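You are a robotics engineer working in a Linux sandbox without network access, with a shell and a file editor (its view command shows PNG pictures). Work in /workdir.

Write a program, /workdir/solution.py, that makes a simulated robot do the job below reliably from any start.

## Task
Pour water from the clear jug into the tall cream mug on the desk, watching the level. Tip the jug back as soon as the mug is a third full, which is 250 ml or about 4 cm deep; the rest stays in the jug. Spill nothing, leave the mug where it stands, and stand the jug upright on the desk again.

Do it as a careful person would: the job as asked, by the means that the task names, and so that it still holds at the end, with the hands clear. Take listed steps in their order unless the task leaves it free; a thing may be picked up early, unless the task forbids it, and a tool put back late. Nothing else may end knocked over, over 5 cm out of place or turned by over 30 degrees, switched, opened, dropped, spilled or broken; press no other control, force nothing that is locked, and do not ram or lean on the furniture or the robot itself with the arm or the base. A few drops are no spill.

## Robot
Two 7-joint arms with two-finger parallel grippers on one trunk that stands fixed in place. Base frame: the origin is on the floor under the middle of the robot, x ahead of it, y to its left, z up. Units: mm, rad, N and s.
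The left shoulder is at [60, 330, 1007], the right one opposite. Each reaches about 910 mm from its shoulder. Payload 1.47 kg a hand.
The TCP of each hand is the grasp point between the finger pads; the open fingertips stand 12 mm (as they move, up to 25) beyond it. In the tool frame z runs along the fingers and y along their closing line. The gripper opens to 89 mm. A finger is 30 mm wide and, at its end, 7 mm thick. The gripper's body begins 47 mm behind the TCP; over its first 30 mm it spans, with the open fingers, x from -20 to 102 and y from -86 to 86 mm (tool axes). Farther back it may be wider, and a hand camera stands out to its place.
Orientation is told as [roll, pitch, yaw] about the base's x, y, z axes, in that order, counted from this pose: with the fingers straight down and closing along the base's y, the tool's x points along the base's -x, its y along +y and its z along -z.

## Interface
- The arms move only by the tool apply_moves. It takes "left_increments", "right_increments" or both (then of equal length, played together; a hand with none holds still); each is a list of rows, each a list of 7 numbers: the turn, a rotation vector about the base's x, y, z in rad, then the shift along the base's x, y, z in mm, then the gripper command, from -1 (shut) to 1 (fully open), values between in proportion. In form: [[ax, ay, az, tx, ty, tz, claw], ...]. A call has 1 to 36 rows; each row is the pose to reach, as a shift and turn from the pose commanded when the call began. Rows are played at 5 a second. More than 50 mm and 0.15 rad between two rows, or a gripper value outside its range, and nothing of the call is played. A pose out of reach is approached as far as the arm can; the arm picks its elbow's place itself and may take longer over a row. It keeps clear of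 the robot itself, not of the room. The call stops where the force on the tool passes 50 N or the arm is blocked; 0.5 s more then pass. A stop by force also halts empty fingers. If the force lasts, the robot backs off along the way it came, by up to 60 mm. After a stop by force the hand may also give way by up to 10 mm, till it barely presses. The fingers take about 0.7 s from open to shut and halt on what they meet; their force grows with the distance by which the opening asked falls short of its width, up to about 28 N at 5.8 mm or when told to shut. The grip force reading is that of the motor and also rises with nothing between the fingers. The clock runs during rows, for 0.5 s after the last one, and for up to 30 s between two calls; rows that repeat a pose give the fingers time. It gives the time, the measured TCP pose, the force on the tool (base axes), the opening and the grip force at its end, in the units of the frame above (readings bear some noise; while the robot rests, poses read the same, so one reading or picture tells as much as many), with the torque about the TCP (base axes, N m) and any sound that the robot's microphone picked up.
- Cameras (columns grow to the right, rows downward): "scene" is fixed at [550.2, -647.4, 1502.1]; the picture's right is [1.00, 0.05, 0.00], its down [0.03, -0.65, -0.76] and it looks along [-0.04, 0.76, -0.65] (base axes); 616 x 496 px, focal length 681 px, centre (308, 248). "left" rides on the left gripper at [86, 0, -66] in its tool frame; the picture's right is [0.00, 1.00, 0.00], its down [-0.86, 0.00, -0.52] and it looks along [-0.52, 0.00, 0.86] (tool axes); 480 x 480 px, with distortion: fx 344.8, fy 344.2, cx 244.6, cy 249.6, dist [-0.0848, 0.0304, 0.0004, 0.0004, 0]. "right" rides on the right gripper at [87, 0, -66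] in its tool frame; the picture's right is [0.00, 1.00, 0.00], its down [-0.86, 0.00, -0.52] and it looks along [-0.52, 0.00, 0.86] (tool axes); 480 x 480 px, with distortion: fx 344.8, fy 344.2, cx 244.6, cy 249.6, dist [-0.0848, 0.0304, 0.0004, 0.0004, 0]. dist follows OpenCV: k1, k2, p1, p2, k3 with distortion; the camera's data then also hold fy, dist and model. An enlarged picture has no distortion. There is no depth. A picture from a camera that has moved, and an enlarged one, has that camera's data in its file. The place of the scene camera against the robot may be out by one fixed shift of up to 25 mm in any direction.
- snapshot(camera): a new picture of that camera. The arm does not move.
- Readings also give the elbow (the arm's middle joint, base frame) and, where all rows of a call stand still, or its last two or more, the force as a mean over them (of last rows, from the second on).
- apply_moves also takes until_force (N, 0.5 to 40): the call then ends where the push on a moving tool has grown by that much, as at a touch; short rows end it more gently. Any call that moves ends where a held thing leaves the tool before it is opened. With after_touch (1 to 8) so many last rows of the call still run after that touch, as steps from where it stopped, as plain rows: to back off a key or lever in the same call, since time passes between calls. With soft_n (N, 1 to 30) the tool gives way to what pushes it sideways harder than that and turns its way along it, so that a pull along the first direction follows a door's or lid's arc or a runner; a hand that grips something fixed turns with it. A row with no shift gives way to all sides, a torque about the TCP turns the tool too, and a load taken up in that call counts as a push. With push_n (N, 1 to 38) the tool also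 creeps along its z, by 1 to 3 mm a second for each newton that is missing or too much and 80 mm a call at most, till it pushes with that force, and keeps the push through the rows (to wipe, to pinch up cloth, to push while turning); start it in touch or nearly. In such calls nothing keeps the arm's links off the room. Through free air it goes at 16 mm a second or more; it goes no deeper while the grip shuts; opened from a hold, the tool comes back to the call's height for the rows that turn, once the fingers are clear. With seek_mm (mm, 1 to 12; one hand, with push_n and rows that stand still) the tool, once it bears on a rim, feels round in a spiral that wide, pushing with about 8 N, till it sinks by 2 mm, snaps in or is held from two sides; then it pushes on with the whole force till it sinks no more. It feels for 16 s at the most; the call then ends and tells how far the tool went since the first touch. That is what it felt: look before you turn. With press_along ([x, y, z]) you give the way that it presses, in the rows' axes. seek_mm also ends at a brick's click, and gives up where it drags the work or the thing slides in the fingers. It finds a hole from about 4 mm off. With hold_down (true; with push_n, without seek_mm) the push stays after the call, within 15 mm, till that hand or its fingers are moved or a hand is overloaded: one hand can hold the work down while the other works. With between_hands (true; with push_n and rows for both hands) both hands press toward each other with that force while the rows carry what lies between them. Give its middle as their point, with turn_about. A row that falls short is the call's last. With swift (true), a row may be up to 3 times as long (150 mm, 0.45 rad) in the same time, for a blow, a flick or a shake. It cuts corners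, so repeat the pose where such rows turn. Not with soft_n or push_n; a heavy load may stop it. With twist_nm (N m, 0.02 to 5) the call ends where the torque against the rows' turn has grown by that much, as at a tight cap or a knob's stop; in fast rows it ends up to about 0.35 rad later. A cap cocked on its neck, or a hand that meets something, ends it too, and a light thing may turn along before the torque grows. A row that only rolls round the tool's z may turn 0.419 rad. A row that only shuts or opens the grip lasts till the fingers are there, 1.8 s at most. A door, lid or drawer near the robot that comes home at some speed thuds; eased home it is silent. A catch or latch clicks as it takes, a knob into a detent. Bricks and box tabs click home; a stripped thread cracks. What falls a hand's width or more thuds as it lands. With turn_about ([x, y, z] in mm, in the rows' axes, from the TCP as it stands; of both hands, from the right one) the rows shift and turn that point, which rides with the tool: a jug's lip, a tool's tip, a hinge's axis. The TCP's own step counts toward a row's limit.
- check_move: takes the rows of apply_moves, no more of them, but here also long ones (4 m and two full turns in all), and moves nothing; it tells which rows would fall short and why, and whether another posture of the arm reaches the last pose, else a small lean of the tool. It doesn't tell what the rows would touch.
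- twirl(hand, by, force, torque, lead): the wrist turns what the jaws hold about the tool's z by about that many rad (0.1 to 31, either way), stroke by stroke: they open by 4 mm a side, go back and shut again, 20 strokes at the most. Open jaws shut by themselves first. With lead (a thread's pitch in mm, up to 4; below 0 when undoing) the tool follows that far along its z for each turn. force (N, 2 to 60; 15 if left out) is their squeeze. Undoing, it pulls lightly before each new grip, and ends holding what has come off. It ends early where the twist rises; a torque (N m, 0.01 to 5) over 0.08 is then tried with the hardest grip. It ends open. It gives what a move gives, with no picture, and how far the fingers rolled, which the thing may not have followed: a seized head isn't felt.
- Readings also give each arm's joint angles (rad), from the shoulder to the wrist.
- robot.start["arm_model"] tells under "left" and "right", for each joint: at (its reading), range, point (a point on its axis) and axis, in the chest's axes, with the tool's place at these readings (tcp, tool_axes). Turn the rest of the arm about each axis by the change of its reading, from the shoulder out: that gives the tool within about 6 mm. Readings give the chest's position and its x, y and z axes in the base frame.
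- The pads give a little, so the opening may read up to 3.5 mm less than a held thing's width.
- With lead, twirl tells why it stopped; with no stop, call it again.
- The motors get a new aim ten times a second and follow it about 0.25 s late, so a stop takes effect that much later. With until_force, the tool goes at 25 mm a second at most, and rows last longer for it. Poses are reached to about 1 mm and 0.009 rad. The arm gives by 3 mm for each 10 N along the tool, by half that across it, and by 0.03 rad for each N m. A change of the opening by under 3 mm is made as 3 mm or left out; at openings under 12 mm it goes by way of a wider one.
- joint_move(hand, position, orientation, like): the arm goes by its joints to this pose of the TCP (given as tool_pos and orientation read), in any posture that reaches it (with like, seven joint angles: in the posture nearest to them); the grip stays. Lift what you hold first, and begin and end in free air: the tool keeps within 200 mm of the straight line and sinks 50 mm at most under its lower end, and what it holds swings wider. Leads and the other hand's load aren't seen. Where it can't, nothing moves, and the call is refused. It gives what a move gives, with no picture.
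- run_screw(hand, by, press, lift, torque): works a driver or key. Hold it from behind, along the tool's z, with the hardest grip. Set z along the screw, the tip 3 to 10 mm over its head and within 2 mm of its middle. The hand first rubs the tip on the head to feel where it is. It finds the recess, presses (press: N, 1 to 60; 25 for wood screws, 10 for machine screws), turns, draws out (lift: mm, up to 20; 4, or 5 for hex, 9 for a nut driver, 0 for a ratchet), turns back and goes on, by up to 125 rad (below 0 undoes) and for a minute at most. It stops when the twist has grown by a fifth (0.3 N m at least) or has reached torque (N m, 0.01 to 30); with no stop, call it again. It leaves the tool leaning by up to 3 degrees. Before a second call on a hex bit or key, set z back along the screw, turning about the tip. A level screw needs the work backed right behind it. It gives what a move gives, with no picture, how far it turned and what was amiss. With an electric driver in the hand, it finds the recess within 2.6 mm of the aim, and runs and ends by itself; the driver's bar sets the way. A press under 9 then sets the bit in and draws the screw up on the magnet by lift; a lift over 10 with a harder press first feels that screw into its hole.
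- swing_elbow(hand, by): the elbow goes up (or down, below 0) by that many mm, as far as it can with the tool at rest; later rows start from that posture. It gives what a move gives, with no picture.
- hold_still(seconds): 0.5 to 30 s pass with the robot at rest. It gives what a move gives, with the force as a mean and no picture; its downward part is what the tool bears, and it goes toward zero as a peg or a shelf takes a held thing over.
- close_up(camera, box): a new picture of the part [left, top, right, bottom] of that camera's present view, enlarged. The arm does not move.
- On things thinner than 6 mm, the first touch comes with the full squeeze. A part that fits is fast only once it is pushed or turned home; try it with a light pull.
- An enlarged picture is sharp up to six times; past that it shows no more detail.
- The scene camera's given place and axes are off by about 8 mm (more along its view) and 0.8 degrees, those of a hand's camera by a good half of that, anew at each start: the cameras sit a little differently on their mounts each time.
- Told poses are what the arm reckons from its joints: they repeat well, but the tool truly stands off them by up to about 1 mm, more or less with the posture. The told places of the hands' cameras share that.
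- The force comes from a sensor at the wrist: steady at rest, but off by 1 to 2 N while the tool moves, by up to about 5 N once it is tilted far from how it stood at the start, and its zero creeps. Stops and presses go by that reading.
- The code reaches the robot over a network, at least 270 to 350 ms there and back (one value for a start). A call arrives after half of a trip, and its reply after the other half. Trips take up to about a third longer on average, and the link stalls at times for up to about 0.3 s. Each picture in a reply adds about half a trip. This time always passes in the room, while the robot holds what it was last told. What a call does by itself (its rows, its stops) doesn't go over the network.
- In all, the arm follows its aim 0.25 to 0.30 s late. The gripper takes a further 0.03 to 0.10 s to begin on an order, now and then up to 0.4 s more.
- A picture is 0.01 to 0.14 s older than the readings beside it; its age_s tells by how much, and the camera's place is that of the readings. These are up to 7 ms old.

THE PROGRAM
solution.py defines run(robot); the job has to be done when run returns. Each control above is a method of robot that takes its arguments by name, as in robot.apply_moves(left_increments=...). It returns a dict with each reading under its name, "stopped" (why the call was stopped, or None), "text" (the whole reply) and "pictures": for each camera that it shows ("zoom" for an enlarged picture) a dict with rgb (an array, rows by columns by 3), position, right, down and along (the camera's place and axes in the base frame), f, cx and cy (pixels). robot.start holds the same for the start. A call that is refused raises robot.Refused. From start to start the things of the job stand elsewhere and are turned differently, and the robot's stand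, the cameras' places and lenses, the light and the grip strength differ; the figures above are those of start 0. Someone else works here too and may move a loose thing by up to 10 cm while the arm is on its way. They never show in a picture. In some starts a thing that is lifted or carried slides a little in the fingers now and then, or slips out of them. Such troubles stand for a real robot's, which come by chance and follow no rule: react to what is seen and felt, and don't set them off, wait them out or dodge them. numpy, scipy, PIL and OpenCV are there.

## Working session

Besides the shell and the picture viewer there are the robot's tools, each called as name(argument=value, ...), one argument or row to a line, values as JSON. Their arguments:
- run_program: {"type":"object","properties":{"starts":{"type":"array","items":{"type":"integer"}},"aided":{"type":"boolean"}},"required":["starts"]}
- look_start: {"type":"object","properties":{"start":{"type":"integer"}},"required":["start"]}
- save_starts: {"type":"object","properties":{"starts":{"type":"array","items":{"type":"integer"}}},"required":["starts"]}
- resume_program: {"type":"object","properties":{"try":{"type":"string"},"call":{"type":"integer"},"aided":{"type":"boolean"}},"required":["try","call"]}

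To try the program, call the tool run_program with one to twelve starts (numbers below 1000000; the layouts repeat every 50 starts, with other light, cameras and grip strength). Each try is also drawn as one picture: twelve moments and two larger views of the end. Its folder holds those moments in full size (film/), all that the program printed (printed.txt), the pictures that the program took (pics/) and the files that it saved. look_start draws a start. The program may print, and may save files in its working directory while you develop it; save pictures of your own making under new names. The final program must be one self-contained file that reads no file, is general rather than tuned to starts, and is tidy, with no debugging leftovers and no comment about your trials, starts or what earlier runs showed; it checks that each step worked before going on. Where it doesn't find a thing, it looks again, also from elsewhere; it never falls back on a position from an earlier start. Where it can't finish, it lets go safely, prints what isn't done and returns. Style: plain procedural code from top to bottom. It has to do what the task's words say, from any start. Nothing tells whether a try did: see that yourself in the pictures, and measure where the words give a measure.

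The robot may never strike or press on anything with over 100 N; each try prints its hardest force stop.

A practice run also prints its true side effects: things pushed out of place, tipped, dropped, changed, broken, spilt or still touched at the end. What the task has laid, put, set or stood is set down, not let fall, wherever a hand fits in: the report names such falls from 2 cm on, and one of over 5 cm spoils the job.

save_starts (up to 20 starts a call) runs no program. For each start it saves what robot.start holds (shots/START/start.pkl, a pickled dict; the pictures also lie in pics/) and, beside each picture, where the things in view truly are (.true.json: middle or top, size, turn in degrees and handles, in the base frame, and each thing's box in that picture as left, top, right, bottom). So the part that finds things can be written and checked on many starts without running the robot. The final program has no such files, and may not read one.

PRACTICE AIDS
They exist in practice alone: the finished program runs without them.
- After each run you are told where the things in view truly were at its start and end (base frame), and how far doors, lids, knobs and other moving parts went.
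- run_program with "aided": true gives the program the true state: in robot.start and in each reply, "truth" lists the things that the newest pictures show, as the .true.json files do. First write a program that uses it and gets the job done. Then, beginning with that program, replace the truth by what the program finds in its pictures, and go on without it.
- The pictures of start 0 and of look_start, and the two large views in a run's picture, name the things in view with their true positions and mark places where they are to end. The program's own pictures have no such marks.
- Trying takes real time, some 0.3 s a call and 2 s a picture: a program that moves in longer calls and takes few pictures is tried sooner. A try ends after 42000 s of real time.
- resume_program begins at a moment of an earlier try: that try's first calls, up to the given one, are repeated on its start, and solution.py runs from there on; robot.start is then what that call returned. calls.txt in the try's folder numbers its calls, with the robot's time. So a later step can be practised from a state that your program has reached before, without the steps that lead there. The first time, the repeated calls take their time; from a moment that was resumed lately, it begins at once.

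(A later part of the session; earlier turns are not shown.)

```bash
cd /workdir && wc dev/main.py && sed -n 1,420p dev/main.py
```

```text
 1077  6165 46072 dev/main.py
"""Pours 250 ml of water from the clear jug into the cream mug and stands the jug up again.

One hand takes the jug from the side, with a finger through its handle; the camera of the other
hand watches the level in the mug. Upright, the full jug is too much of a lever for that grip, so
it is first rolled onto the edge of its foot and carried tilted. Where the handle points the wrong
way, the jug is turned beforehand with a pinch on its rim.

Units: mm, rad, N, ml. A pose is (place, axes). The jug's frame has its origin in the middle of
the foot, x toward the handle and z up. A stand is (place, yaw) of the upright jug.
"""
from itertools import islice, product

import cv2
import numpy as np
from scipy.optimize import least_squares
from scipy.spatial.transform import Rotation

X, Y, Z = np.eye(3)
DEG = np.pi / 180

# The robot
HANDS = ("left", "right")
OTHER = {"left": "right", "right": "left"}
SIDE = {"left": 1, "right": -1}
SHOULDER = {hand: np.array([60.0, 330.0 * SIDE[hand], 1007.0]) for hand in HANDS}
FINGERS_DOWN = np.diag([-1.0, 1.0, -1.0])
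CAMERA_AT = np.array([86.0, 0.0, -66.0])
CAMERA_AXES = Rotation.from_euler("zy", [90 * DEG, -31.1 * DEG]).as_matrix()
PARKED_JOINTS = [0.25, -0.35, 0.0, 1.8, 0.0, 0.93, 0.0]
WRIST_REACH = 615.0
OPEN, HALF_OPEN, SHUT = 89.0, 44.5, 0.0
HAND_BALLS = np.array([[0, 0, -10, 40], [0, 35, -75, 48], [0, -35, -75, 48], [86, 0, -66, 35],
                       [0, 0, -140, 60], [0, 0, -200, 60], [-40, 0, -260, 80]], float)

# The desk. What stands on it is told from its near left corner: (x from, y from, y to, z from, z to)
DESK = 740.0
DESK_AREA = (np.array([720.0, 40.0]), (260.0, 520.0))
SURVEY_AT = {"left": np.array([690.0, 200.0, 850.0]), "right": np.array([660.0, -150.0, 850.0])}
FURNITURE = ((360, -1400, -90, 175, 600),   # shelf and screens
             (267, -780, -467, 0, 50),      # tablet, leaning back
             (290, -780, -467, 50, 100),
             (313, -780, -467, 100, 150),
             (335, -780, -467, 150, 205),
             (275, -140, -95, 285, 330),    # lamp
             (315, -145, -90, 200, 285))
MOUSE_MAT = -980.0

# The jug and the mug
RIM_HEIGHT = {"jug": 209.0, "mug": 135.0}
HANDLE = np.array([106.5, 0.0, 136.0])
LIP = np.array([-61.0, 0.0, 210.0])
FOOT_EDGE = np.array([-54.0, 0.0, 4.0])
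JUG_BALLS = np.array([[0, 0, 50, 60], [0, 0, 105, 58], [0, 0, 160, 54], [-48, 0, 200, 16], [85, 0, 160, 30], [85, 0, 100, 30]]
                     + [[radius * np.cos(angle), radius * np.sin(angle), height, 16]
                        for radius, height in ((45, 12), (37, 198)) for angle in np.arange(8) * 45 * DEG])
MUG_REACH = 93.0
MUG_BORE, MUG_FLOOR = 46.0, 7.0
ML_PER_MM = np.pi * MUG_BORE ** 2 / 1000
ML_PER_N = 1000 / 9.81
SETTLE_TILT, CARRY_TILT, READY_TILT, DRY_TILT, LAST_TILT = np.array([7, 48, 54, 63, 100]) * DEG
CARRY_HEIGHT = DESK + 205
MOST_SLIDE = 40.0
BEHIND_PADS = 35.0   # how much deeper in the hand the handle lies once it has slid off the pads
PLAY = np.array([3.0, 9.0, 6.0, 7 * DEG, 3.5 * DEG, 5 * DEG])   # how the jug may shift and turn in the fingers

# The pour
WANTED, ENOUGH = 250.0, 220.0
ML_PER_RAD = 24.0 / DEG   # what leaves the jug for more tilt, once the water runs
PORTION = 52.0            # the most for one step of tilt; enough for a steady stream, as a trickle sprays
RUN_ON = 25.0             # what still follows when the jug is tipped back

AROUND = np.arange(0, 360, 4) * DEG


class Trouble(Exception):
    """A step has not worked."""


# ---------------------------------------------------------------- geometry

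def unit(vector):
    return vector / np.linalg.norm(vector)


def turn(axis, angle):
    return Rotation.from_rotvec(axis * angle).as_matrix()


def spoke(angle):
    """Level unit vectors that point along these angles."""
    return np.stack([np.cos(angle), np.sin(angle), np.zeros_like(angle)], -1)


def bearing(vector):
    return np.arctan2(vector[1], vector[0])


def wrapped(angle):
    return (angle + np.pi) % (2 * np.pi) - np.pi


def apart(a, b):
    return np.linalg.norm((a - b)[:2])


def shifted(pose, by):
    return pose[0] + by, pose[1]


def turn_between(a, b):
    return Rotation.from_matrix(b[1] @ a[1].T).as_rotvec()


def between(a, b, share):
    return a[0] + share * (b[0] - a[0]), turn(turn_between(a, b), share) @ a[1]


def eased(count):
    """Shares of a way that begins and ends gently."""
    return (1 - np.cos(np.arange(1, count + 1) * np.pi / count)) / 2


# ---------------------------------------------------------------- moving

def measured_pose(reply, hand):
    axes = Rotation.from_euler("xyz", reply[hand + "_orientation"]).as_matrix() @ FINGERS_DOWN
    return np.array(reply[hand + "_tool_pos"], float), axes


def rows_for(s, hand, poses):
    aim = s["aim"][hand]
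    rows = [np.r_[turn_between(aim, pose), pose[0] - aim[0], 2 * s["grip"][hand] / OPEN - 1].tolist() for pose in poses]
    return {hand + "_increments": rows}


def play(s, hand, poses, **options):
    """Plays the poses as rows. Tells whether the hand went all the way."""
    reply = s["reply"] = s["robot"].apply_moves(**rows_for(s, hand, poses), **options)
    arrived = not reply["stopped"] and "out of reach" not in reply["text"]
    s["aim"][hand] = poses[-1] if arrived else measured_pose(reply, hand)
    return arrived


def try_move(s, hand, pose, step=45.0, turn_step=0.13, **options):
    """Goes straight to the pose, by at most step and turn_step a row, in as many calls as that takes."""
    aim = s["aim"][hand]
    rows = np.pi / 2 * max(np.linalg.norm(pose[0] - aim[0]) / step, np.linalg.norm(turn_between(aim, pose)) / turn_step)
    calls = int(rows / 35) + 1
    shares = eased(int(rows / calls) + 1)
    return all(play(s, hand, [between(aim, pose, (call + share) / calls) for share in shares], **options)
               for call in range(calls))


def move(s, hand, pose, step=45.0, turn_step=0.13):
    if not try_move(s, hand, pose, step, turn_step):
        raise Trouble(f"the {hand} hand did not get through ({s['reply']['stopped'] or 'out of reach'})")


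def set_grip(s, hand, opening):
    """Asks the fingers for this opening and gives the one they reach."""
    s["grip"][hand] = opening
    play(s, hand, [s["aim"][hand]] * 5)
    return s["reply"][hand + "_grip_width"]


def felt(s, hand, seconds=0.6):
    """The mean force on the resting hand, beyond what it read when it was empty."""
    s["reply"] = s["robot"].hold_still(seconds=seconds)
    return np.array(s["reply"][hand + "_mean force"]) - s["empty"][hand]


def tare(s, hand):
    s["empty"][hand] = s["empty"][hand] + felt(s, hand)


def load(s, hand, seconds=0.6):
    return -felt(s, hand, seconds)[2]


def in_reach(s, hand, poses):
    return "every row is in reach" in s["robot"].check_move(**rows_for(s, hand, poses))["text"]


def wrist_distance(hand, pose):
    """How far the wrist joint has to be from the shoulder for this pose."""
    place, axes = pose
    outward = Z + spoke(bearing(place - SHOULDER[hand]))
    across = unit(outward - axes[:, 2] * (outward @ axes[:, 2]))
    return np.linalg.norm(place - 247 * axes[:, 2] - 76 * across - SHOULDER[hand])


def look_pose(hand, target, distance, elevation, roll=0.0):
    """The pose from which the hand's camera looks down at the target, from the side of its own shoulder."""
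    back = spoke(bearing(SHOULDER[hand] - target))
    along = -np.cos(elevation) * back - np.sin(elevation) * Z
    down = turn(along, roll) @ unit(back - along * (back @ along))
    axes = np.column_stack([np.cross(down, along), down, along]) @ CAMERA_AXES.T
    return target - distance * along - axes @ CAMERA_AT, axes


def survey_pose(hand):
    return look_pose(hand, SURVEY_AT[hand], 560, 78 * DEG)


def level_pose(hand):
    """Fingers level in the plane of the parked arm. By way of this pose the wrist stays far from its ends."""
    ahead = spoke(bearing(SURVEY_AT[hand] - SHOULDER[hand]))
    return SHOULDER[hand] + 610 * ahead + 90 * Z, np.column_stack([Z, np.cross(ahead, Z), ahead])


def swing_to_park(s, hand):
    """Goes by the joints to the survey pose with the elbow up, if the robot finds a way."""
    place, axes = survey_pose(hand)
    angles = Rotation.from_matrix(axes @ FINGERS_DOWN).as_euler("xyz")
    try:
        s["reply"] = s["robot"].joint_move(hand=hand, position=place.tolist(), orientation=angles.tolist(), like=PARKED_JOINTS)
    except s["robot"].Refused:
        return
    s["aim"][hand] = measured_pose(s["reply"], hand) if s["reply"]["stopped"] else (place, axes)


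def park(s, hand):
    swing_to_park(s, hand)
    s["grip"][hand] = OPEN
    move(s, hand, survey_pose(hand))


def fingers_down(hand, place):
    """A pose toward this place that is easy to reach, with the fingers down and the wrist in the middle of its turn."""
    ahead = spoke(bearing(place - SHOULDER[hand]))
    return place - max(0, apart(place, SHOULDER[hand]) - 540) * ahead, np.column_stack([ahead, np.cross(-Z, ahead), -Z])


def withdraw(s, hand):
    """Takes the empty hand straight up, clear of the things on the desk, and parks it."""
    place, axes = s["aim"][hand]
    try_move(s, hand, (np.r_[place[:2], max(place[2], DESK + 310)], axes), 30)
    if s["aim"][hand][0][2] < DESK + 250:
        raise Trouble(f"the {hand} hand did not get clear of the desk")
    if axes[2, 2] < -0.8:
        move(s, hand, fingers_down(hand, s["aim"][hand][0]))
    park(s, hand)


# ---------------------------------------------------------------- pictures

def project(pic, points):
    rays = points - pic["position"]
    depth = np.maximum(rays @ pic["along"], 1.0)
    x, y = rays @ pic["right"] / depth, rays @ pic["down"] / depth
    k1, k2 = pic["dist"][:2] if "dist" in pic else (0.0, 0.0)
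    off_axis = np.minimum(x * x + y * y, 1.5)
    gain = 1 + k1 * off_axis + k2 * off_axis ** 2
    return np.stack([pic["cx"] + pic["f"] * gain * x, pic["cy"] + pic.get("fy", pic["f"]) * gain * y], -1)


def sample(pic, layer, points):
    """The layer's values where the picture shows these points; NaN outside it."""
    return cv2.remap(layer, project(pic, points).astype(np.float32), None, cv2.INTER_LINEAR, borderValue=np.nan)


def log_channel(pic, channel):
    return np.log(pic["rgb"][..., channel].astype(np.float32) + 25)


def camera_axes(pic):
    return np.column_stack([pic["right"], pic["down"], pic["along"]])


def take_picture(s, camera, around=None, radius=None):
    """A whole picture, or a close-up of the ball around a point, with the camera's place corrected."""
    if around is None:
        pic = s["robot"].snapshot(camera=camera)["pictures"][camera]
    else:
        lens = s["robot"].start["pictures"][camera]
        place, axes = s["aim"][camera]
        x, y, depth = (around - place - axes @ CAMERA_AT) @ axes @ CAMERA_AXES
        size = lens["rgb"].shape[0]
        half = np.clip(lens["f"] * radius / depth, size / 12, size / 2)
        middle = np.clip(np.array([lens["cx"], lens["cy"]]) + lens["f"] * np.array([x, y]) / depth, half, size - half)
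        box = np.r_[middle - half, middle + half].round().astype(int).tolist()
        pic = s["robot"].close_up(camera=camera, box=box)["pictures"]["zoom"]
    return dict(pic, position=pic["position"] + camera_axes(pic) @ s["camera_error"][camera])


def rim_radius(thing, angle):
    """The rim's middle line; the jug's has its spout at 180 degrees."""
    if thing == "mug":
        return np.full(np.shape(angle), 49.3)
    return 48.5 + 12.5 * np.exp(-(wrapped(angle - np.pi) / 0.328) ** 2)


def rim_layer(pic, thing):
    return log_channel(pic, 0 if thing == "jug" else 2)


def rim_contrast(thing, across, blur):
    """How much a line looks like the rim: the jug's is a dark stroke, the mug's a bright band.

    across(offset) gives the picture's values so many mm outside the line.
    """
    if thing == "jug":
        contrast = np.minimum(across(-2 - blur), across(2 + blur)) - (across(-0.6) + across(0.6)) / 2
    else:
        contrast = across(2 - blur) - across(2 + blur) + across(blur - 2) - across(-2 - blur)
    return np.nan_to_num(contrast)


def rim_candidates(pic, thing, middle, axes, extent):
    """The places within extent of middle, in the plane of axes, that are most clearly ringed by a rim."""
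    step, border = 1.5, 40
    us, vs = (np.arange(-half - border * step, half + border * step, step) for half in extent)
    grid = middle + us[:, None, None] * axes[:, 0] + vs[None, :, None] * axes[:, 1]
    pixels_a_step = pic["f"] * step / np.linalg.norm(middle - pic["position"])
    flat = sample(pic, cv2.GaussianBlur(rim_layer(pic, thing), (0, 0), 0.4 * pixels_a_step), grid)
    score = np.zeros((len(us) - 2 * border, len(vs) - 2 * border), np.float32)

    def ring_part(way, radius):
        def across(offset):
            i, j = np.rint(border + way[:2] * (radius + offset) / step).astype(int)
            return flat[i:i + score.shape[0], j:j + score.shape[1]]
        return rim_contrast(thing, across, 2.2)

    for way in spoke(AROUND[::2]):
        score += np.clip(np.max([ring_part(way, radius) for radius in (47.5, 49.0, 50.5)], 0), 0, 0.5)
    places = []
    for _ in range(4):
        i, j = np.unravel_index(score.argmax(), score.shape)
        places.append(grid[i + border, j + border])
        score[max(i - 8, 0):i + 9, max(j - 8, 0):j + 9] = 0
    return places


def fit_rim(pic, thing, middle, axes, scale=1.0):
    """Fits the outline in the plane of axes. "seen" is the share of it that the picture bears out."""
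    layer = rim_layer(pic, thing)
    blur = np.clip(1.3 * np.linalg.norm(middle - pic["position"]) / pic["f"], 0.8, 2.2)
    radius = rim_radius(thing, AROUND)
    slope = (rim_radius(thing, AROUND + 0.01) - rim_radius(thing, AROUND - 0.01)) / 0.02
    cos, sin = np.cos(AROUND), np.sin(AROUND)
    effect = np.column_stack([cos + sin * slope / radius, sin - cos * slope / radius, -slope, radius])
    for reach in (5.0, 3.0, 2.0):
        offsets = np.arange(-reach, reach + 0.01, 0.25)
        ways = (spoke(AROUND) @ axes.T)[:, None]
        radii = (scale * radius[:, None] + offsets)[..., None]
        contrast = rim_contrast(thing, lambda offset: sample(pic, layer, middle + ways * (radii + offset)), blur)
        miss, weight = offsets[contrast.argmax(1)], np.clip(contrast.max(1) / 0.3, 0, 1)
        change = least_squares(lambda c: np.r_[weight * (effect @ c - miss), c * [0.02, 0.02, 2, 8]],
                               np.zeros(4), loss="cauchy", f_scale=0.7).x
        middle, axes, scale = middle + axes[:, :2] @ change[:2], axes @ turn(Z, change[2]), scale + change[3]
    return {"middle": middle, "axes": axes, "scale": scale, "pic": pic,
            "by_size": pic["position"] + (middle - pic["position"]) / scale,
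            "seen": np.mean(weight * (np.abs(effect @ change - miss) < 1.0))}


def fit_spout(rim):
    """Turns a fitted jug rim so that its spout lies where the dark line leaves the circle."""
    layer = rim_layer(rim["pic"], "jug")
    sector = np.arange(164, 197, 4) * DEG
    ways = spoke(AROUND[:, None] + sector) @ rim["axes"].T

    def support(radius):
        def contrast(shift):
            radii = (rim["scale"] * radius + shift)[:, None]
            return rim_contrast("jug", lambda offset: sample(rim["pic"], layer, rim["middle"] + ways * (radii + offset)), 2.0)
        return np.clip(np.max([contrast(shift) for shift in (-1, 0, 1)], 0), 0, 0.5).sum(1)

    score = support(rim_radius("jug", sector)) - support(rim_radius("jug", 0 * sector))
    return fit_rim(rim["pic"], "jug", rim["middle"], rim["axes"] @ turn(Z, AROUND[score.argmax()]), rim["scale"])


def find_rim(pic, thing, middle, extent, axes=np.eye(3)):
    """The thing's rim within extent of middle, or None."""
    rims = [fit_rim(pic, thing, place, axes) for place in rim_candidates(pic, thing, middle, axes, extent)]
    if thing == "jug":
        rims = [fit_spout(rim) for rim in rims]
    rim = max(rims, key=lambda rim: rim["seen"])
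    return rim if rim["seen"] > (0.45 if thing == "jug" else 0.55) and abs(rim["scale"] - 1) < 0.1 else None


def find_on_desk(pic, thing):
    middle, extent = DESK_AREA
    return find_rim(pic, thing, np.r_[middle, DESK + RIM_HEIGHT[thing]], extent)


def find_desk_corner(pic):
    """The near left corner of the orange desk top, or None."""
    xs, ys = np.arange(380.0, 920.0, 2), np.arange(-100.0, 760.0, 2)
    grid = np.stack(np.meshgrid(xs, ys, [DESK], indexing="ij"), -1)[:, :, 0]
    warmth = sample(pic, log_channel(pic, 0) - log_channel(pic, 2), grid)

    def border(places, values):
        strength = np.clip(np.nan_to_num(values[6:] - values[:-6]), 0, 0.5).mean(1)
        strength = np.convolve(strength, np.ones(5) / 5, "same")
        return places[strength.argmax() + 3] if strength.max() > 0.12 else None

    front = border(xs, warmth[xs < 700][:, ys < 450])
    end = front and border(ys[::-1], warmth[(xs > front) & (xs < front + 300)][:, ys > 450].T[::-1])
    return np.array([front, end, DESK]) if end else None


def fit_held_jug(pic, jug):
    """Fits the rim of a jug that is held in about this pose, by ever finer random guesses.

    Gives how far the lip is off its place, or None if the rim is not seen.
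    """
    pixels_a_mm = pic["f"] / np.linalg.norm(jug[0] - pic["position"])
    brush = cv2.getStructuringElement(cv2.MORPH_ELLIPSE, (2 * int(3 * pixels_a_mm) + 1,) * 2)
    layer = cv2.GaussianBlur(rim_layer(pic, "jug"), (0, 0), 0.4 * pixels_a_mm)
    strokes = np.clip(cv2.morphologyEx(layer, cv2.MORPH_BLACKHAT, brush) / 0.4, 0, 1)
    outline = np.vstack([spoke(AROUND) * rim_radius("jug", AROUND)[:, None] + RIM_HEIGHT["jug"] * Z, LIP])
    draw = np.random.default_rng(0)
    guesses = 1.3 * draw.normal(size=(6000, 6))
    for blur in (4, 3, 2, 1.5, 1, 0.7, 0.5):
        shifts, turns = np.hsplit(guesses * PLAY, 2)
        rims = HANDLE + shifts[:, None] + (outline - HANDLE) @ Rotation.from_rotvec(-turns).as_matrix()
        blurred = cv2.GaussianBlur(strokes, (0, 0), blur * pixels_a_mm)
        seen = np.nan_to_num(sample(pic, blurred, jug[0] + rims @ jug[1].T)).mean(1)
        best = np.argsort(0.002 * np.sum(guesses ** 2, 1) - seen)[:100]
        guesses = guesses[draw.choice(best, 3000)] + blur / 12 * draw.normal(size=(3000, 6))
```

```bash
cd /workdir && sed -n 420,780p dev/main.py
```

```text
        guesses = guesses[draw.choice(best, 3000)] + blur / 12 * draw.normal(size=(3000, 6))
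    return jug[1] @ (rims[best[0], -1] - LIP) if seen[best[0]] > 0.45 else None


def volume_seen(rim, about):
    """The ml in the mug by the line where grey water meets its cream far wall, looked for near about; or None."""
    pic = dict(rim["pic"], position=rim["pic"]["position"] + rim["middle"] - rim["by_size"])
    depths = about / ML_PER_MM + np.arange(-14.0, 14.1, 0.25)
    ways = spoke(bearing(rim["middle"] - pic["position"]) + np.arange(-30, 31) * DEG)
    wall = rim["middle"] + MUG_BORE * ways + (MUG_FLOOR + depths - RIM_HEIGHT["mug"])[:, None, None] * Z
    warmth = np.median(sample(pic, log_channel(pic, 0) - log_channel(pic, 2), wall), 1)
    steepness = (pic["position"] - rim["middle"])[2] / apart(pic["position"], rim["middle"])
    warmth[MUG_FLOOR + depths < RIM_HEIGHT["mug"] - 1.9 * MUG_BORE * steepness] = np.nan
    rise = np.nan_to_num(np.convolve(warmth, np.r_[np.ones(8), 0, -np.ones(8)] / 8, "valid"))
    return depths[rise.argmax() + 8] * ML_PER_MM if rise.max() > 0.045 else None


# ---------------------------------------------------------------- finding things

def rim_at(s, thing):
    return s[thing]["middle"]


def stand_of(rim):
    return rim["middle"] - RIM_HEIGHT["jug"] * Z, bearing(rim["axes"][:, 0])


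def note_stand(s, stand):
    s["jug"] = {"middle": stand[0] + RIM_HEIGHT["jug"] * Z, "axes": turn(Z, stand[1])}


def close_up_of(s, hand, thing):
    return take_picture(s, hand, rim_at(s, thing), 95)


def sight(s, hand, thing):
    """The thing's rim in a close-up of the place where it was last seen, or None."""
    return find_rim(close_up_of(s, hand, thing), thing, rim_at(s, thing), (30, 30))


def search(s, thing, hands):
    """Looks for the thing all over the desk, from one place after another."""
    for shift in (0 * X, -130 * Y, 130 * Y, -90 * X):
        for hand in hands:
            move(s, hand, look_pose(hand, SURVEY_AT[hand] + shift, 560, 78 * DEG))
            rim = find_on_desk(take_picture(s, hand), thing)
            park(s, hand)
            if rim:
                return rim
        rim = find_on_desk(take_picture(s, "scene"), thing)
        if rim:
            return rim
    raise Trouble(f"the {thing} is not to be seen standing on the desk")


def view_of(s, hand, thing, distance, elevation):
    """A look pose for the thing, from farther back where the arm is too short or the other hand in the way."""
    other_hand = balls_of([], [s["aim"][OTHER[hand]]])
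    for more, less in ((0, 0), (50, 0), (100, 1), (150, 2), (200, 4), (250, 7), (300, 10)):
        pose = look_pose(hand, rim_at(s, thing), distance + more, elevation - less * DEG)
        if (wrist_distance(hand, pose) < WRIST_REACH and room_between(balls_of([], [pose]), other_hand) > 60
                and in_reach(s, hand, [pose])):
            break
    return pose


def locate(s, hand, thing, distance, elevation, free_hands):
    """Takes a close look at the thing, following it if it has gone elsewhere. The hand stays there."""
    for _ in range(4):
        move(s, hand, view_of(s, hand, thing, distance, elevation))
        rim = sight(s, hand, thing)
        if rim:
            s[thing] = rim
            return rim
        rim = find_on_desk(take_picture(s, hand), thing)
        if not rim:
            park(s, hand)
        s[thing] = rim or search(s, thing, free_hands)
    raise Trouble(f"no clear view of the {thing}")


def calibrate(s, hand, thing):
    """Finds how far the camera sits off its told place, from three differently rolled views of a rim."""
    for _ in range(3):
        rims = [locate(s, hand, thing, 340, 70 * DEG, HANDS)]
        for roll in (-35 * DEG, 35 * DEG):
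            if try_move(s, hand, look_pose(hand, rim_at(s, thing), 340, 68 * DEG, roll)):
                rims.append(sight(s, hand, thing))
        if len(rims) < 3 or not all(rims):
            continue
        system = np.vstack([np.hstack([-camera_axes(rim["pic"]), np.eye(3)[:, :2]]) for rim in rims])
        seen = np.concatenate([rim["by_size"] - rim_at(s, thing)[2] * Z for rim in rims])
        answer = np.linalg.lstsq(system, seen, rcond=None)[0]
        if np.abs(system @ answer - seen).max() < 3.0:
            s["camera_error"][hand] = s["camera_error"][hand] + answer[:3]
            s[thing] = dict(rims[0], middle=np.r_[answer[3:], rim_at(s, thing)[2]])
            break
    park(s, hand)


def find_desk(s):
    for shift in (0 * X, 100 * Y, 80 * X + 100 * Y):
        move(s, "left", look_pose("left", SURVEY_AT["left"] + shift, 560, 78 * DEG))
        corner = find_desk_corner(take_picture(s, "left"))
        if corner is not None:
            park(s, "left")
            return corner
    raise Trouble("the desk's corner is not to be seen")


def survey(s):
    for hand in HANDS:
        swing_to_park(s, hand)
    for hand in HANDS:
        park(s, hand)
    s["corner"] = find_desk(s)
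    pics = {hand: take_picture(s, hand) for hand in HANDS}
    for hand, thing in (("right", "jug"), ("left", "mug")):
        s[thing] = find_on_desk(pics[hand], thing) or find_on_desk(pics[OTHER[hand]], thing) or search(s, thing, HANDS)
    calibrate(s, "left", "mug")
    calibrate(s, "right", "jug")


def look_again(s, thing):
    hand = min(HANDS, key=lambda hand: apart(rim_at(s, thing), SHOULDER[hand]))
    locate(s, hand, thing, 360, 70 * DEG, HANDS)
    park(s, hand)


def jug_is_in_place(s, pic):
    """Whether the picture shows the jug's rim where it was last seen."""
    rim = fit_rim(pic, "jug", rim_at(s, "jug"), s["jug"]["axes"])
    return rim["seen"] > 0.35 and apart(rim["middle"], rim_at(s, "jug")) < 7


def mug_has_moved(s, pic):
    """Whether the picture shows the mug away from where it was last seen."""
    rim = find_on_desk(pic, "mug")
    moved = rim and apart(rim["middle"], rim_at(s, "mug")) > 20
    if moved:
        s["mug"] = rim
    return moved


# ---------------------------------------------------------------- planning

def tipped(stand, tilt):
    """The jug's pose when it is rolled from its stand onto the foot's edge under the spout."""
    upright = turn(Z, stand[1])
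    axes = upright @ turn(Y, -tilt)
    return stand[0] + upright @ (FOOT_EDGE - FOOT_EDGE[2] * tilt * X) - axes @ FOOT_EDGE, axes


def hanging(lip, yaw, tilt):
    axes = turn(Z, yaw) @ turn(Y, -tilt)
    return lip - axes @ LIP, axes


def pouring(s, yaw, tilt):
    """The jug's pose with its lip just above the mug's mouth; higher while the tilt is small."""
    return hanging(rim_at(s, "mug") + 17 * spoke(yaw) + (14 + 1.6 * max(0, 69 - tilt / DEG)) * Z, yaw, tilt)


def aloft(jug):
    """The pose straight above this one in which the jug is carried, high enough to pass over the mug."""
    place, axes = hanging(jug[0] + jug[1] @ LIP, bearing(jug[1][:, 1]) - 90 * DEG, CARRY_TILT)
    return np.r_[place[:2], CARRY_HEIGHT], axes


def tilt_of(axes):
    return np.arctan2(axes[2, 0], axes[2, 2])


def grip_axes(hand, tilt):
    """The hand's axes in the jug's frame. Near the desk the fingers point a little down, which keeps the wrist off it."""
    forward = -SIDE[hand] * Y
    lean = 4 * DEG * np.clip(1 - tilt / (35 * DEG), 0, 1)
    return turn(Y, 3 * DEG) @ turn(X, SIDE[hand] * lean) @ np.column_stack([Z, np.cross(forward, Z), forward])


def on_handle(hand, jug):
    """The hand's pose on the handle of a jug in this pose."""
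    return jug[0] + jug[1] @ HANDLE, jug[1] @ grip_axes(hand, tilt_of(jug[1]))


def beside_handle(hand, stand):
    pose = on_handle(hand, tipped(stand, 0))
    return shifted(pose, -70 * pose[1][:, 2])


def placed(balls, pose):
    return np.column_stack([pose[0] + balls[:, :3] @ pose[1].T, balls[:, 3]])


def balls_of(jugs, hands):
    return np.vstack([placed(JUG_BALLS, jug) for jug in jugs] + [placed(HAND_BALLS, pose) for pose in hands])


def room_between(balls, others):
    return np.min(np.linalg.norm(balls[:, None, :3] - others[:, :3], axis=2) - balls[:, 3:] - others[:, 3])


def room_to_furniture(s, balls):
    x, y, z = (balls[:, :3] - s["corner"]).T
    gaps = [np.linalg.norm([np.maximum(x0 - x, 0), y - np.clip(y, y0, y1), z - np.clip(z, z0, z1)], axis=0)
            for x0, y0, y1, z0, z1 in FURNITURE]
    return np.min(gaps - balls[:, 3])


def room_to_mug(s, balls):
    offset = balls[:, :3] - rim_at(s, "mug")
    beside = np.maximum(np.hypot(offset[:, 0], offset[:, 1]) - MUG_REACH, 0)
    return np.min(np.hypot(beside, np.maximum(offset[:, 2], 0)) - balls[:, 3])


def handle_yaw(hand, place, inward):
    """The jug's yaw at which the hand comes at it from its shoulder, turned inward by so much."""
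    return bearing(place - SHOULDER[hand]) + SIDE[hand] * (90 * DEG - inward)


def handle_in_reach(s, hand, poses):
    return in_reach(s, hand, poses if s["lifted"] else [level_pose(hand)] + poses)


def pour_poses(s, hand, yaw):
    jugs = [pouring(s, yaw, tilt) for tilt in (READY_TILT, 75 * DEG, LAST_TILT)]
    jugs.insert(0, aloft(jugs[0]))
    return jugs, [on_handle(hand, jug) for jug in jugs]


def choose_pour(s, hand):
    """How awkward it is to pour with this hand and the jug's yaw for it, or None."""
    options = []
    for inward in np.arange(-60, 31, 5) * DEG:
        yaw = handle_yaw(hand, rim_at(s, "mug"), inward)
        jugs, hands = pour_poses(s, hand, yaw)
        room = room_to_furniture(s, balls_of(jugs, hands))
        stretch = max(wrist_distance(hand, pose) for pose in hands)
        if room > -5 and stretch < WRIST_REACH + 15:
            options.append((abs(inward) / DEG + 3 * max(0, 30 - room) + max(0, stretch - 570), yaw, hands))
    options.sort(key=lambda option: option[0])
    return next(((cost, yaw) for cost, yaw, hands in options[:6] if handle_in_reach(s, hand, hands)), None)


def stand_poses(hand, stand):
    jugs = [tipped(stand, tilt) for tilt in (0, CARRY_TILT / 2, CARRY_TILT)]
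    jugs.append(aloft(jugs[-1]))
    beside = beside_handle(hand, stand)
    return jugs, [shifted(beside, 200 * Z), beside] + [on_handle(hand, jug) for jug in jugs]


def stand_suits(s, hand, stand, spare):
    """Whether the hand can take and tip the jug on this stand, with so many mm to spare."""
    place, yaw = stand
    inward = SIDE[hand] * wrapped(handle_yaw(hand, place, 0) - yaw)
    foot_edge = place + FOOT_EDGE[0] * spoke(yaw) - s["corner"]
    if not -35 * DEG < inward < 40 * DEG or foot_edge[0] < 15 + spare or foot_edge[1] < MOUSE_MAT + spare:
        return False
    jugs, hands = stand_poses(hand, stand)
    balls = balls_of(jugs, hands)
    distances = [wrist_distance(hand, pose) for pose in hands]
    return (min(room_to_mug(s, balls), room_to_furniture(s, balls)) > 5 + spare
            and 310 + spare < min(distances) and max(distances) < WRIST_REACH - spare
            and handle_in_reach(s, hand, hands))


def free_places(s, near):
    """Places on the bare desk where the jug can be turned, the nearest first.

    Only a lifted jug gets past the mug; as it may slide in the fingers, it keeps farther from the desk's edge.
    """
    mug = rim_at(s, "mug")
    places = [s["corner"] + [x, y, 0] for x in (80, 105, 130, 155)[s["lifted"]:] for y in np.arange(MOUSE_MAT + 75, -150, 25)]
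    places = [place for place in places
              if apart(place, mug) > MUG_REACH + 130 and (s["lifted"] or (place[1] < mug[1]) == (near[1] < mug[1]))]
    return sorted(places, key=lambda place: apart(place, near))


def stands_for(s, hand, near):
    """Roomy stands for this hand, the nearest first."""
    for place in free_places(s, near):
        stands = [(place, handle_yaw(hand, place, inward * DEG)) for inward in (10, -10, 30)]
        yield from islice((stand for stand in stands if stand_suits(s, hand, stand, 15)), 1)


def on_rim(stand, pinch):
    """The hand's pose for a pinch: its angle from the handle, the side its camera is on, and its lean."""
    angle, side, lean = pinch
    outward = spoke(stand[1] + angle)
    axes = np.column_stack([side * np.cross(outward, Z), -side * outward, -Z]) @ turn(Y, lean)
    return stand[0] + 47.5 * outward + (194 if lean else 184) * Z, axes


def way_of_jug(s, start, goal, by):
    """Stands that take the jug to the goal and turn it by so much, first clear of its neighbours; or None."""
    first_room = [room(s, balls_of([tipped(start, 0)], [])) for room in (room_to_mug, room_to_furniture)]
    for lead in (0.0, 0.5, 1.0):
        clear = start[0] + lead * (goal - start[0])
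        way = [start] + [(clear + share * (goal - clear), start[1] + share * by) for share in np.linspace(0, 1, 7)]
        balls = balls_of([tipped(stand, 0) for stand in way[1:]], [])
        if room_to_mug(s, balls) >= min(first_room[0], 5) and room_to_furniture(s, balls) >= min(first_room[1], 5):
            return way
    return None


def choose_pinch(s, way):
    """The hand and its poses that take the jug along the way, or None."""
    options = []
    for pinch in product(np.array([-115, -90, -65, 65, 90, 115]) * DEG, (1, -1), (0, 30 * DEG)):
        poses = [on_rim(stand, pinch) for stand in way]
        poses = [shifted(poses[0], 110 * Z)] + poses + [shifted(poses[-1], 110 * Z)]
        for hand in HANDS if room_to_furniture(s, balls_of([], poses)) > 10 else ():
            twist = np.abs(np.unwrap([wrapped(bearing(axes[:, 0]) - bearing(place - SHOULDER[hand]))
                                      for place, axes in poses])).max()
            if twist < (60 if pinch[2] else 150) * DEG:
                stretch = max(wrist_distance(hand, pose) for pose in poses)
                cost = 0.3 * twist / DEG + max(0, stretch - 560) + 200 * pinch[2] + 0.3 * abs(abs(pinch[0]) / DEG - 90)
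                if stretch < WRIST_REACH + 10:
                    options.append((cost, hand, poses))
    options.sort(key=lambda option: option[0])
    return next(((hand, poses) for _, hand, poses in options[:6]
                 if in_reach(s, hand, [fingers_down(hand, poses[0][0])] + poses)), None)


def one_shift(s, start, goals):
    """The way, hand and poses that bring the jug to one of the goals with a single pinch, or None."""
    for place, yaw in goals:
        by = wrapped(yaw - start[1])
        for angle in (by, by - np.sign(by) * 2 * np.pi)[:1 + int(abs(by) > 120 * DEG)]:
            way = way_of_jug(s, start, place, angle)
            choice = way and choose_pinch(s, way)
            if choice:
                return way, *choice
    return None


def plan_shift(s, hand):
    """How many pinches bring the jug to a stand that suits this hand, and the first of them; or None."""
    start = stand_of(s["jug"])
    if stand_suits(s, hand, start, 0):
        return 0, None
    goals = list(islice(stands_for(s, hand, start[0]), 8))
    shift = one_shift(s, start, goals)
    if shift:
        return 1, shift
    places = sorted(free_places(s, start[0]), key=lambda place: apart(place, start[0]) + 3 * place[0])
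    for stop in [(place, start[1] + by * DEG) for place in places[:8] for by in (0, -45, 45)]:
        shift = one_shift(s, start, [stop])
        if shift and one_shift(s, stop, goals[:3]):
            return 2, shift
    return None


def plan(s):
    """The hand that is to pour, and the shift that the jug needs first, if any."""
    options = []
    for hand in HANDS:
        pour_choice = choose_pour(s, hand)
        shifts = pour_choice and plan_shift(s, hand)
        if shifts:
            options.append((pour_choice[0] + 50 * shifts[0], hand, shifts[1]))
```

```bash
cd /workdir && sed -n 780,1077p dev/main.py
```

```text
            options.append((pour_choice[0] + 50 * shifts[0], hand, shifts[1]))
    if not options:
        raise Trouble("neither hand can bring the jug to the mug")
    return min(options, key=lambda option: option[0])[1:]


# ---------------------------------------------------------------- the jug by its rim

def lower_until_standing(s, hand):
    """Lowers the hand until the desk bears what it holds."""
    for _ in range(20):
        weight = load(s, hand)
        if weight < 2.0:
            return
        try_move(s, hand, shifted(s["aim"][hand], -np.clip(0.45 * weight, 2, 5) * Z), 2.5)


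def shift_jug(s, way, hand, poses):
    """Carries the jug by its rim, just clear of the desk, for as long as it hangs in the fingers."""
    above, *poses, _ = poses
    s["grip"][hand] = HALF_OPEN
    move(s, hand, fingers_down(hand, above[0] + 20 * Z))
    move(s, hand, above)
    if not mug_has_moved(s, take_picture(s, OTHER[hand])):
        move(s, hand, shifted(poses[0], 70 * Z))
        if jug_is_in_place(s, take_picture(s, hand)) and try_move(s, hand, poses[0], 8, until_force=4):
            tare(s, hand)
            if 2 < set_grip(s, hand, SHUT) < 14:
                for stand, pose in zip(way, poses):
                    if not try_move(s, hand, shifted(pose, 18 * Z), 7, 0.09):
                        break
                    note_stand(s, stand)
                    if load(s, hand) < 2 or s["reply"][hand + "_grip_width"] < 2:
                        break
            lower_until_standing(s, hand)
            set_grip(s, hand, HALF_OPEN)
    withdraw(s, hand)


# ---------------------------------------------------------------- the jug by its handle

def take_handle(s, hand, stand):
    """Shuts the fingers on the handle while the other hand watches. Tells whether it is held."""
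    watcher = OTHER[hand]
    above, beside, grasp = stand_poses(hand, stand)[1][:3]
    s["grip"][hand] = HALF_OPEN
    move(s, hand, level_pose(hand))
    move(s, hand, above)
    move(s, hand, shifted(beside, 130 * Z))
    if not try_move(s, hand, beside, 8, until_force=5):
        return False
    move(s, watcher, view_of(s, watcher, "jug", 480, 62 * DEG))
    held = False
    if jug_is_in_place(s, close_up_of(s, watcher, "jug")) and try_move(s, hand, grasp, 8, until_force=4):
        tare(s, hand)
        s["holder"] = hand
        s["width"] = set_grip(s, hand, SHUT)
        held = (11 < s["width"] < 22 and jug_is_in_place(s, close_up_of(s, watcher, "jug"))
                and not mug_has_moved(s, take_picture(s, watcher)))
    park(s, watcher)
    if not held:
        s["holder"] = None
        set_grip(s, hand, HALF_OPEN)
        move(s, hand, beside, 15)
    return held


def held_jug(s, hand):
    """The pose that the jug has in this hand."""
    place, tool = s["aim"][hand]
    axes = tool @ grip_axes(hand, tilt_of(tool @ grip_axes(hand, CARRY_TILT).T)).T
    return place - axes @ HANDLE, axes


def carry(s, hand, jug, step=25.0, turn_step=0.07):
    move(s, hand, on_handle(hand, jug), step, turn_step)
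    if s["reply"][hand + "_grip_width"] < s["width"] - 1:
        raise Trouble("the handle has slid off the pads")


def lift_jug(s, hand, stand):
    """Rolls the jug onto its foot's edge and lifts it."""
    if not play(s, hand, [on_handle(hand, tipped(stand, share * CARRY_TILT)) for share in eased(30)]):
        raise Trouble("the jug did not tip")
    s["lifted"] = True
    carry(s, hand, shifted(tipped(stand, CARRY_TILT), 25 * Z), 8)
    if load(s, hand) < 6:
        raise Trouble("the jug did not come off the desk")
    carry(s, hand, aloft(tipped(stand, CARRY_TILT)))


def watch(s, hand, about):
    """Looks at spout and mug with the other hand's camera.

    Gives whether the mug is still there, how far the lip is off its place, and the ml seen in the mug.
    """
    jug = held_jug(s, hand)
    mouth = jug[0] + RIM_HEIGHT["jug"] * jug[1][:, 2]
    pic = take_picture(s, OTHER[hand], (mouth + rim_at(s, "mug")) / 2, 110)
    rim = find_rim(pic, "mug", rim_at(s, "mug"), (15, 15))
    if not rim or apart(rim["middle"], rim_at(s, "mug")) > 8:
        return False, None, None
    return True, fit_held_jug(pic, jug), volume_seen(rim, about)


def tilt_jug(s, hand, yaw, tilt, slide, rows):
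    """Tilts the jug about its lip, making up for a slide in the fingers, though never by going lower."""
    start = s["aim"][hand]
    goal = shifted(on_handle(hand, pouring(s, yaw, tilt)), -np.r_[slide[:2], min(slide[2], 0)])
    if not play(s, hand, [between(start, goal, row / rows) for row in range(1, rows + 1)]):
        raise Trouble("the jug could not be tilted")


def blend(seen, weighed):
    return weighed if seen is None else 0.75 * seen + 0.25 * weighed


def pour(s, hand, yaw, slide):
    """Tilts the jug step by step, watching the level, and tips it back when that is reached or the mug has gone.

    Waves blur each reading, so the last few are averaged along the line on which the volume grows with
    the tilt. The weight that the hand loses tells where to look for the level.
    """
    tilt_jug(s, hand, yaw, READY_TILT, slide, 10)
    before = s["volume"]
    gross = before + ML_PER_N * load(s, hand, 2.0)
    tilt, offsets, in_place = DRY_TILT + before / ML_PER_RAD, [], True
    tilt_jug(s, hand, yaw, tilt, slide, 8 + int(before / 20))
    while in_place and tilt < LAST_TILT and np.linalg.norm(slide) < MOST_SLIDE:
        if offsets:
            missing = WANTED - RUN_ON - ML_PER_RAD * tilt - np.mean(offsets[-4:])
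            if missing < 8:
                break
            tilt += missing / np.ceil(missing / PORTION) / ML_PER_RAD
        else:
            tilt += np.clip((WANTED - before) / 3, 20, 65) / ML_PER_RAD
        tilt_jug(s, hand, yaw, tilt, slide, 6)
        weighed = gross + ML_PER_N * (s["reply"][hand + "_ft_force"] - s["empty"][hand])[2]
        expected = (weighed + ML_PER_RAD * tilt + np.mean(offsets[-4:])) / 2 if offsets else max(weighed, before + 20)
        in_place, slide_seen, seen = watch(s, hand, expected)
        if slide_seen is not None:
            slide = slide + np.clip((slide_seen - slide) / 2, -6, 6)
        if offsets or (weighed > before + 90 if seen is None else seen > before + 15):
            s["volume"] = blend(seen, weighed)
            offsets.append(s["volume"] - ML_PER_RAD * tilt)
    for tilt in np.linspace(tilt, READY_TILT, 3)[1:]:
        tilt_jug(s, hand, yaw, tilt, slide, 5)
    s["robot"].hold_still(seconds=1.0)
    weighed = gross - ML_PER_N * load(s, hand, 2.0)
    seen = watch(s, hand, weighed)[2]
    s["volume"] = max(blend(seen, weighed), 0)


def fill_mug(s, hand):
    """Brings the lifted jug over the mug and pours, following the mug for as long as this hand reaches it."""
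    watcher = OTHER[hand]
    for _ in range(4):
        choice = choose_pour(s, hand)
        if not choice:
            return
        yaw = choice[1]
        expected = rim_at(s, "mug")
        carry(s, hand, aloft(pouring(s, yaw, READY_TILT)))
        if apart(locate(s, watcher, "mug", 500, 58 * DEG, [watcher])["middle"], expected) < 15:
            carry(s, hand, shifted(pouring(s, yaw, READY_TILT), 20 * Z))
            in_place, slide, _ = watch(s, hand, s["volume"])
            if in_place:
                if slide is None or np.linalg.norm(slide) > MOST_SLIDE:
                    raise Trouble("the jug has slid too far in the fingers")
                pour(s, hand, yaw, slide)
            carry(s, hand, aloft(held_jug(s, hand)))
        park(s, watcher)
        if s["volume"] > ENOUGH:
            return


def touch_down(s, hand, stand):
    """Carries the jug to the stand and lowers it. Tells whether the edge of its foot has come to bear on the desk."""
    landing = tipped(stand, 40 * DEG)
    for jug in (aloft(held_jug(s, hand)), aloft(landing)):
        if not try_move(s, hand, on_handle(hand, jug), 22, 0.06):
            return False
    place, axes = on_handle(hand, landing)
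    if s["reply"][hand + "_grip_width"] < 10:
        place = place + BEHIND_PADS * axes[:, 2]
    if not try_move(s, hand, (place + 40 * Z, axes), 22, 0.06):
        return False
    try_move(s, hand, (place - 30 * Z, axes), 2.5, until_force=4)
    return bool(s["reply"]["stopped"])


def land(s, hand):
    """Brings the lifted jug down on the nearest stand."""
    try_move(s, hand, on_handle(hand, aloft(held_jug(s, hand))), 22, 0.06)
    park(s, OTHER[hand])
    here, old = held_jug(s, hand)[0], stand_of(s["jug"])
    stands = list(islice(stands_for(s, hand, here), 3)) + ([old] if stand_suits(s, hand, old, 0) else [])
    for stand in sorted(stands, key=lambda stand: apart(stand[0], here)) + [old]:
        if touch_down(s, hand, stand):
            note_stand(s, stand)
            s["lifted"] = False
            return
    raise Trouble("the jug found no footing on the desk")


def roll_upright(s, hand):
    """Rolls the jug back onto its foot with a part of its weight in the hand, and lets it settle in loose fingers."""
    place, axes = held_jug(s, hand)
    tilt, yaw = tilt_of(axes), bearing(axes[:, 1]) - 90 * DEG
    foot = place - tipped((np.zeros(3), yaw), tilt)[0]
    while tilt > SETTLE_TILT:
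        foot[2] += np.clip(0.3 * (4 - load(s, hand, 0.5)), -3, 3)
        tilt = max(tilt - 7 * DEG, SETTLE_TILT)
        try_move(s, hand, on_handle(hand, tipped((foot, yaw), tilt)), 10, 0.05)
        if s["reply"]["stopped"]:
            raise Trouble("the jug did not roll back onto its foot")
    set_grip(s, hand, max(s["reply"][hand + "_grip_width"] + 8, 13))
    foot[2] = DESK - 3
    try_move(s, hand, on_handle(hand, tipped((foot, yaw), 0)), 4, 0.03)


def let_go(s, hand):
    """Draws the fingers out of the handle.

    They open only after a first short pull: a handle that has slid behind the pads would stay hooked
    there, unless that pull swivels the jug away from the hand.
    """
    place, axes = s["aim"][hand]
    try_move(s, hand, (place - 40 * axes[:, 2], axes), 8)
    set_grip(s, hand, HALF_OPEN)
    try_move(s, hand, (place - 75 * axes[:, 2], axes), 8)
    if np.linalg.norm(felt(s, hand)) > 2.3:
        try_move(s, hand, (place, axes), 8)
        raise Trouble("the fingers did not come out of the handle")
    try_move(s, hand, (place - 105 * axes[:, 2], axes), 15)
    s["holder"], s["lifted"] = None, False


def put_back(s, hand):
    """Stands the jug up again, from wherever the hand holds it, and lets go of it."""
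    if s["grip"][hand] != SHUT:
        set_grip(s, hand, SHUT)
    if s["lifted"] and load(s, hand) > 4:
        land(s, hand)
    if not s["lifted"]:
        roll_upright(s, hand)
    let_go(s, hand)


def pour_with(s, hand):
    """One go at taking the jug, pouring and standing it up again."""
    stand = stand_of(s["jug"])
    if take_handle(s, hand, stand):
        try:
            lift_jug(s, hand, stand)
            fill_mug(s, hand)
        except Trouble as trouble:
            print(f"Putting the jug back, since {trouble}.")
        put_back(s, hand)
    withdraw(s, hand)


# ---------------------------------------------------------------- the job

def clear_hands(s):
    """Parks both hands after a step has gone wrong; one that has the jug stands it up first."""
    if s["holder"]:
        put_back(s, s["holder"])
    for hand in HANDS:
        withdraw(s, hand)


def run(robot):
    s = {"robot": robot, "reply": robot.start, "volume": 0.0, "holder": None, "lifted": False,
         "aim": {hand: measured_pose(robot.start, hand) for hand in HANDS},
         "grip": {hand: OPEN for hand in HANDS},
         "empty": {hand: np.zeros(3) for hand in HANDS},
         "camera_error": {camera: np.zeros(3) for camera in HANDS + ("scene",)}}
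    try:
        survey(s)
        for _ in range(15):
            hand, shift = plan(s)
            try:
                if shift:
                    shift_jug(s, *shift)
                else:
                    pour_with(s, hand)
            except Trouble as trouble:
                print(f"Beginning anew, since {trouble}.")
                clear_hands(s)
            look_again(s, "mug")
            look_again(s, "jug")
            if s["volume"] > ENOUGH:
                print(f"Done: the mug holds about {s['volume']:.0f} ml and the jug stands on the desk.")
                return
        raise Trouble("the jug could not be brought to the mug")
    except (Trouble, robot.Refused) as trouble:
        print(f"Not done, since {trouble}. The mug holds about {s['volume']:.0f} of {WANTED:.0f} ml.")
```

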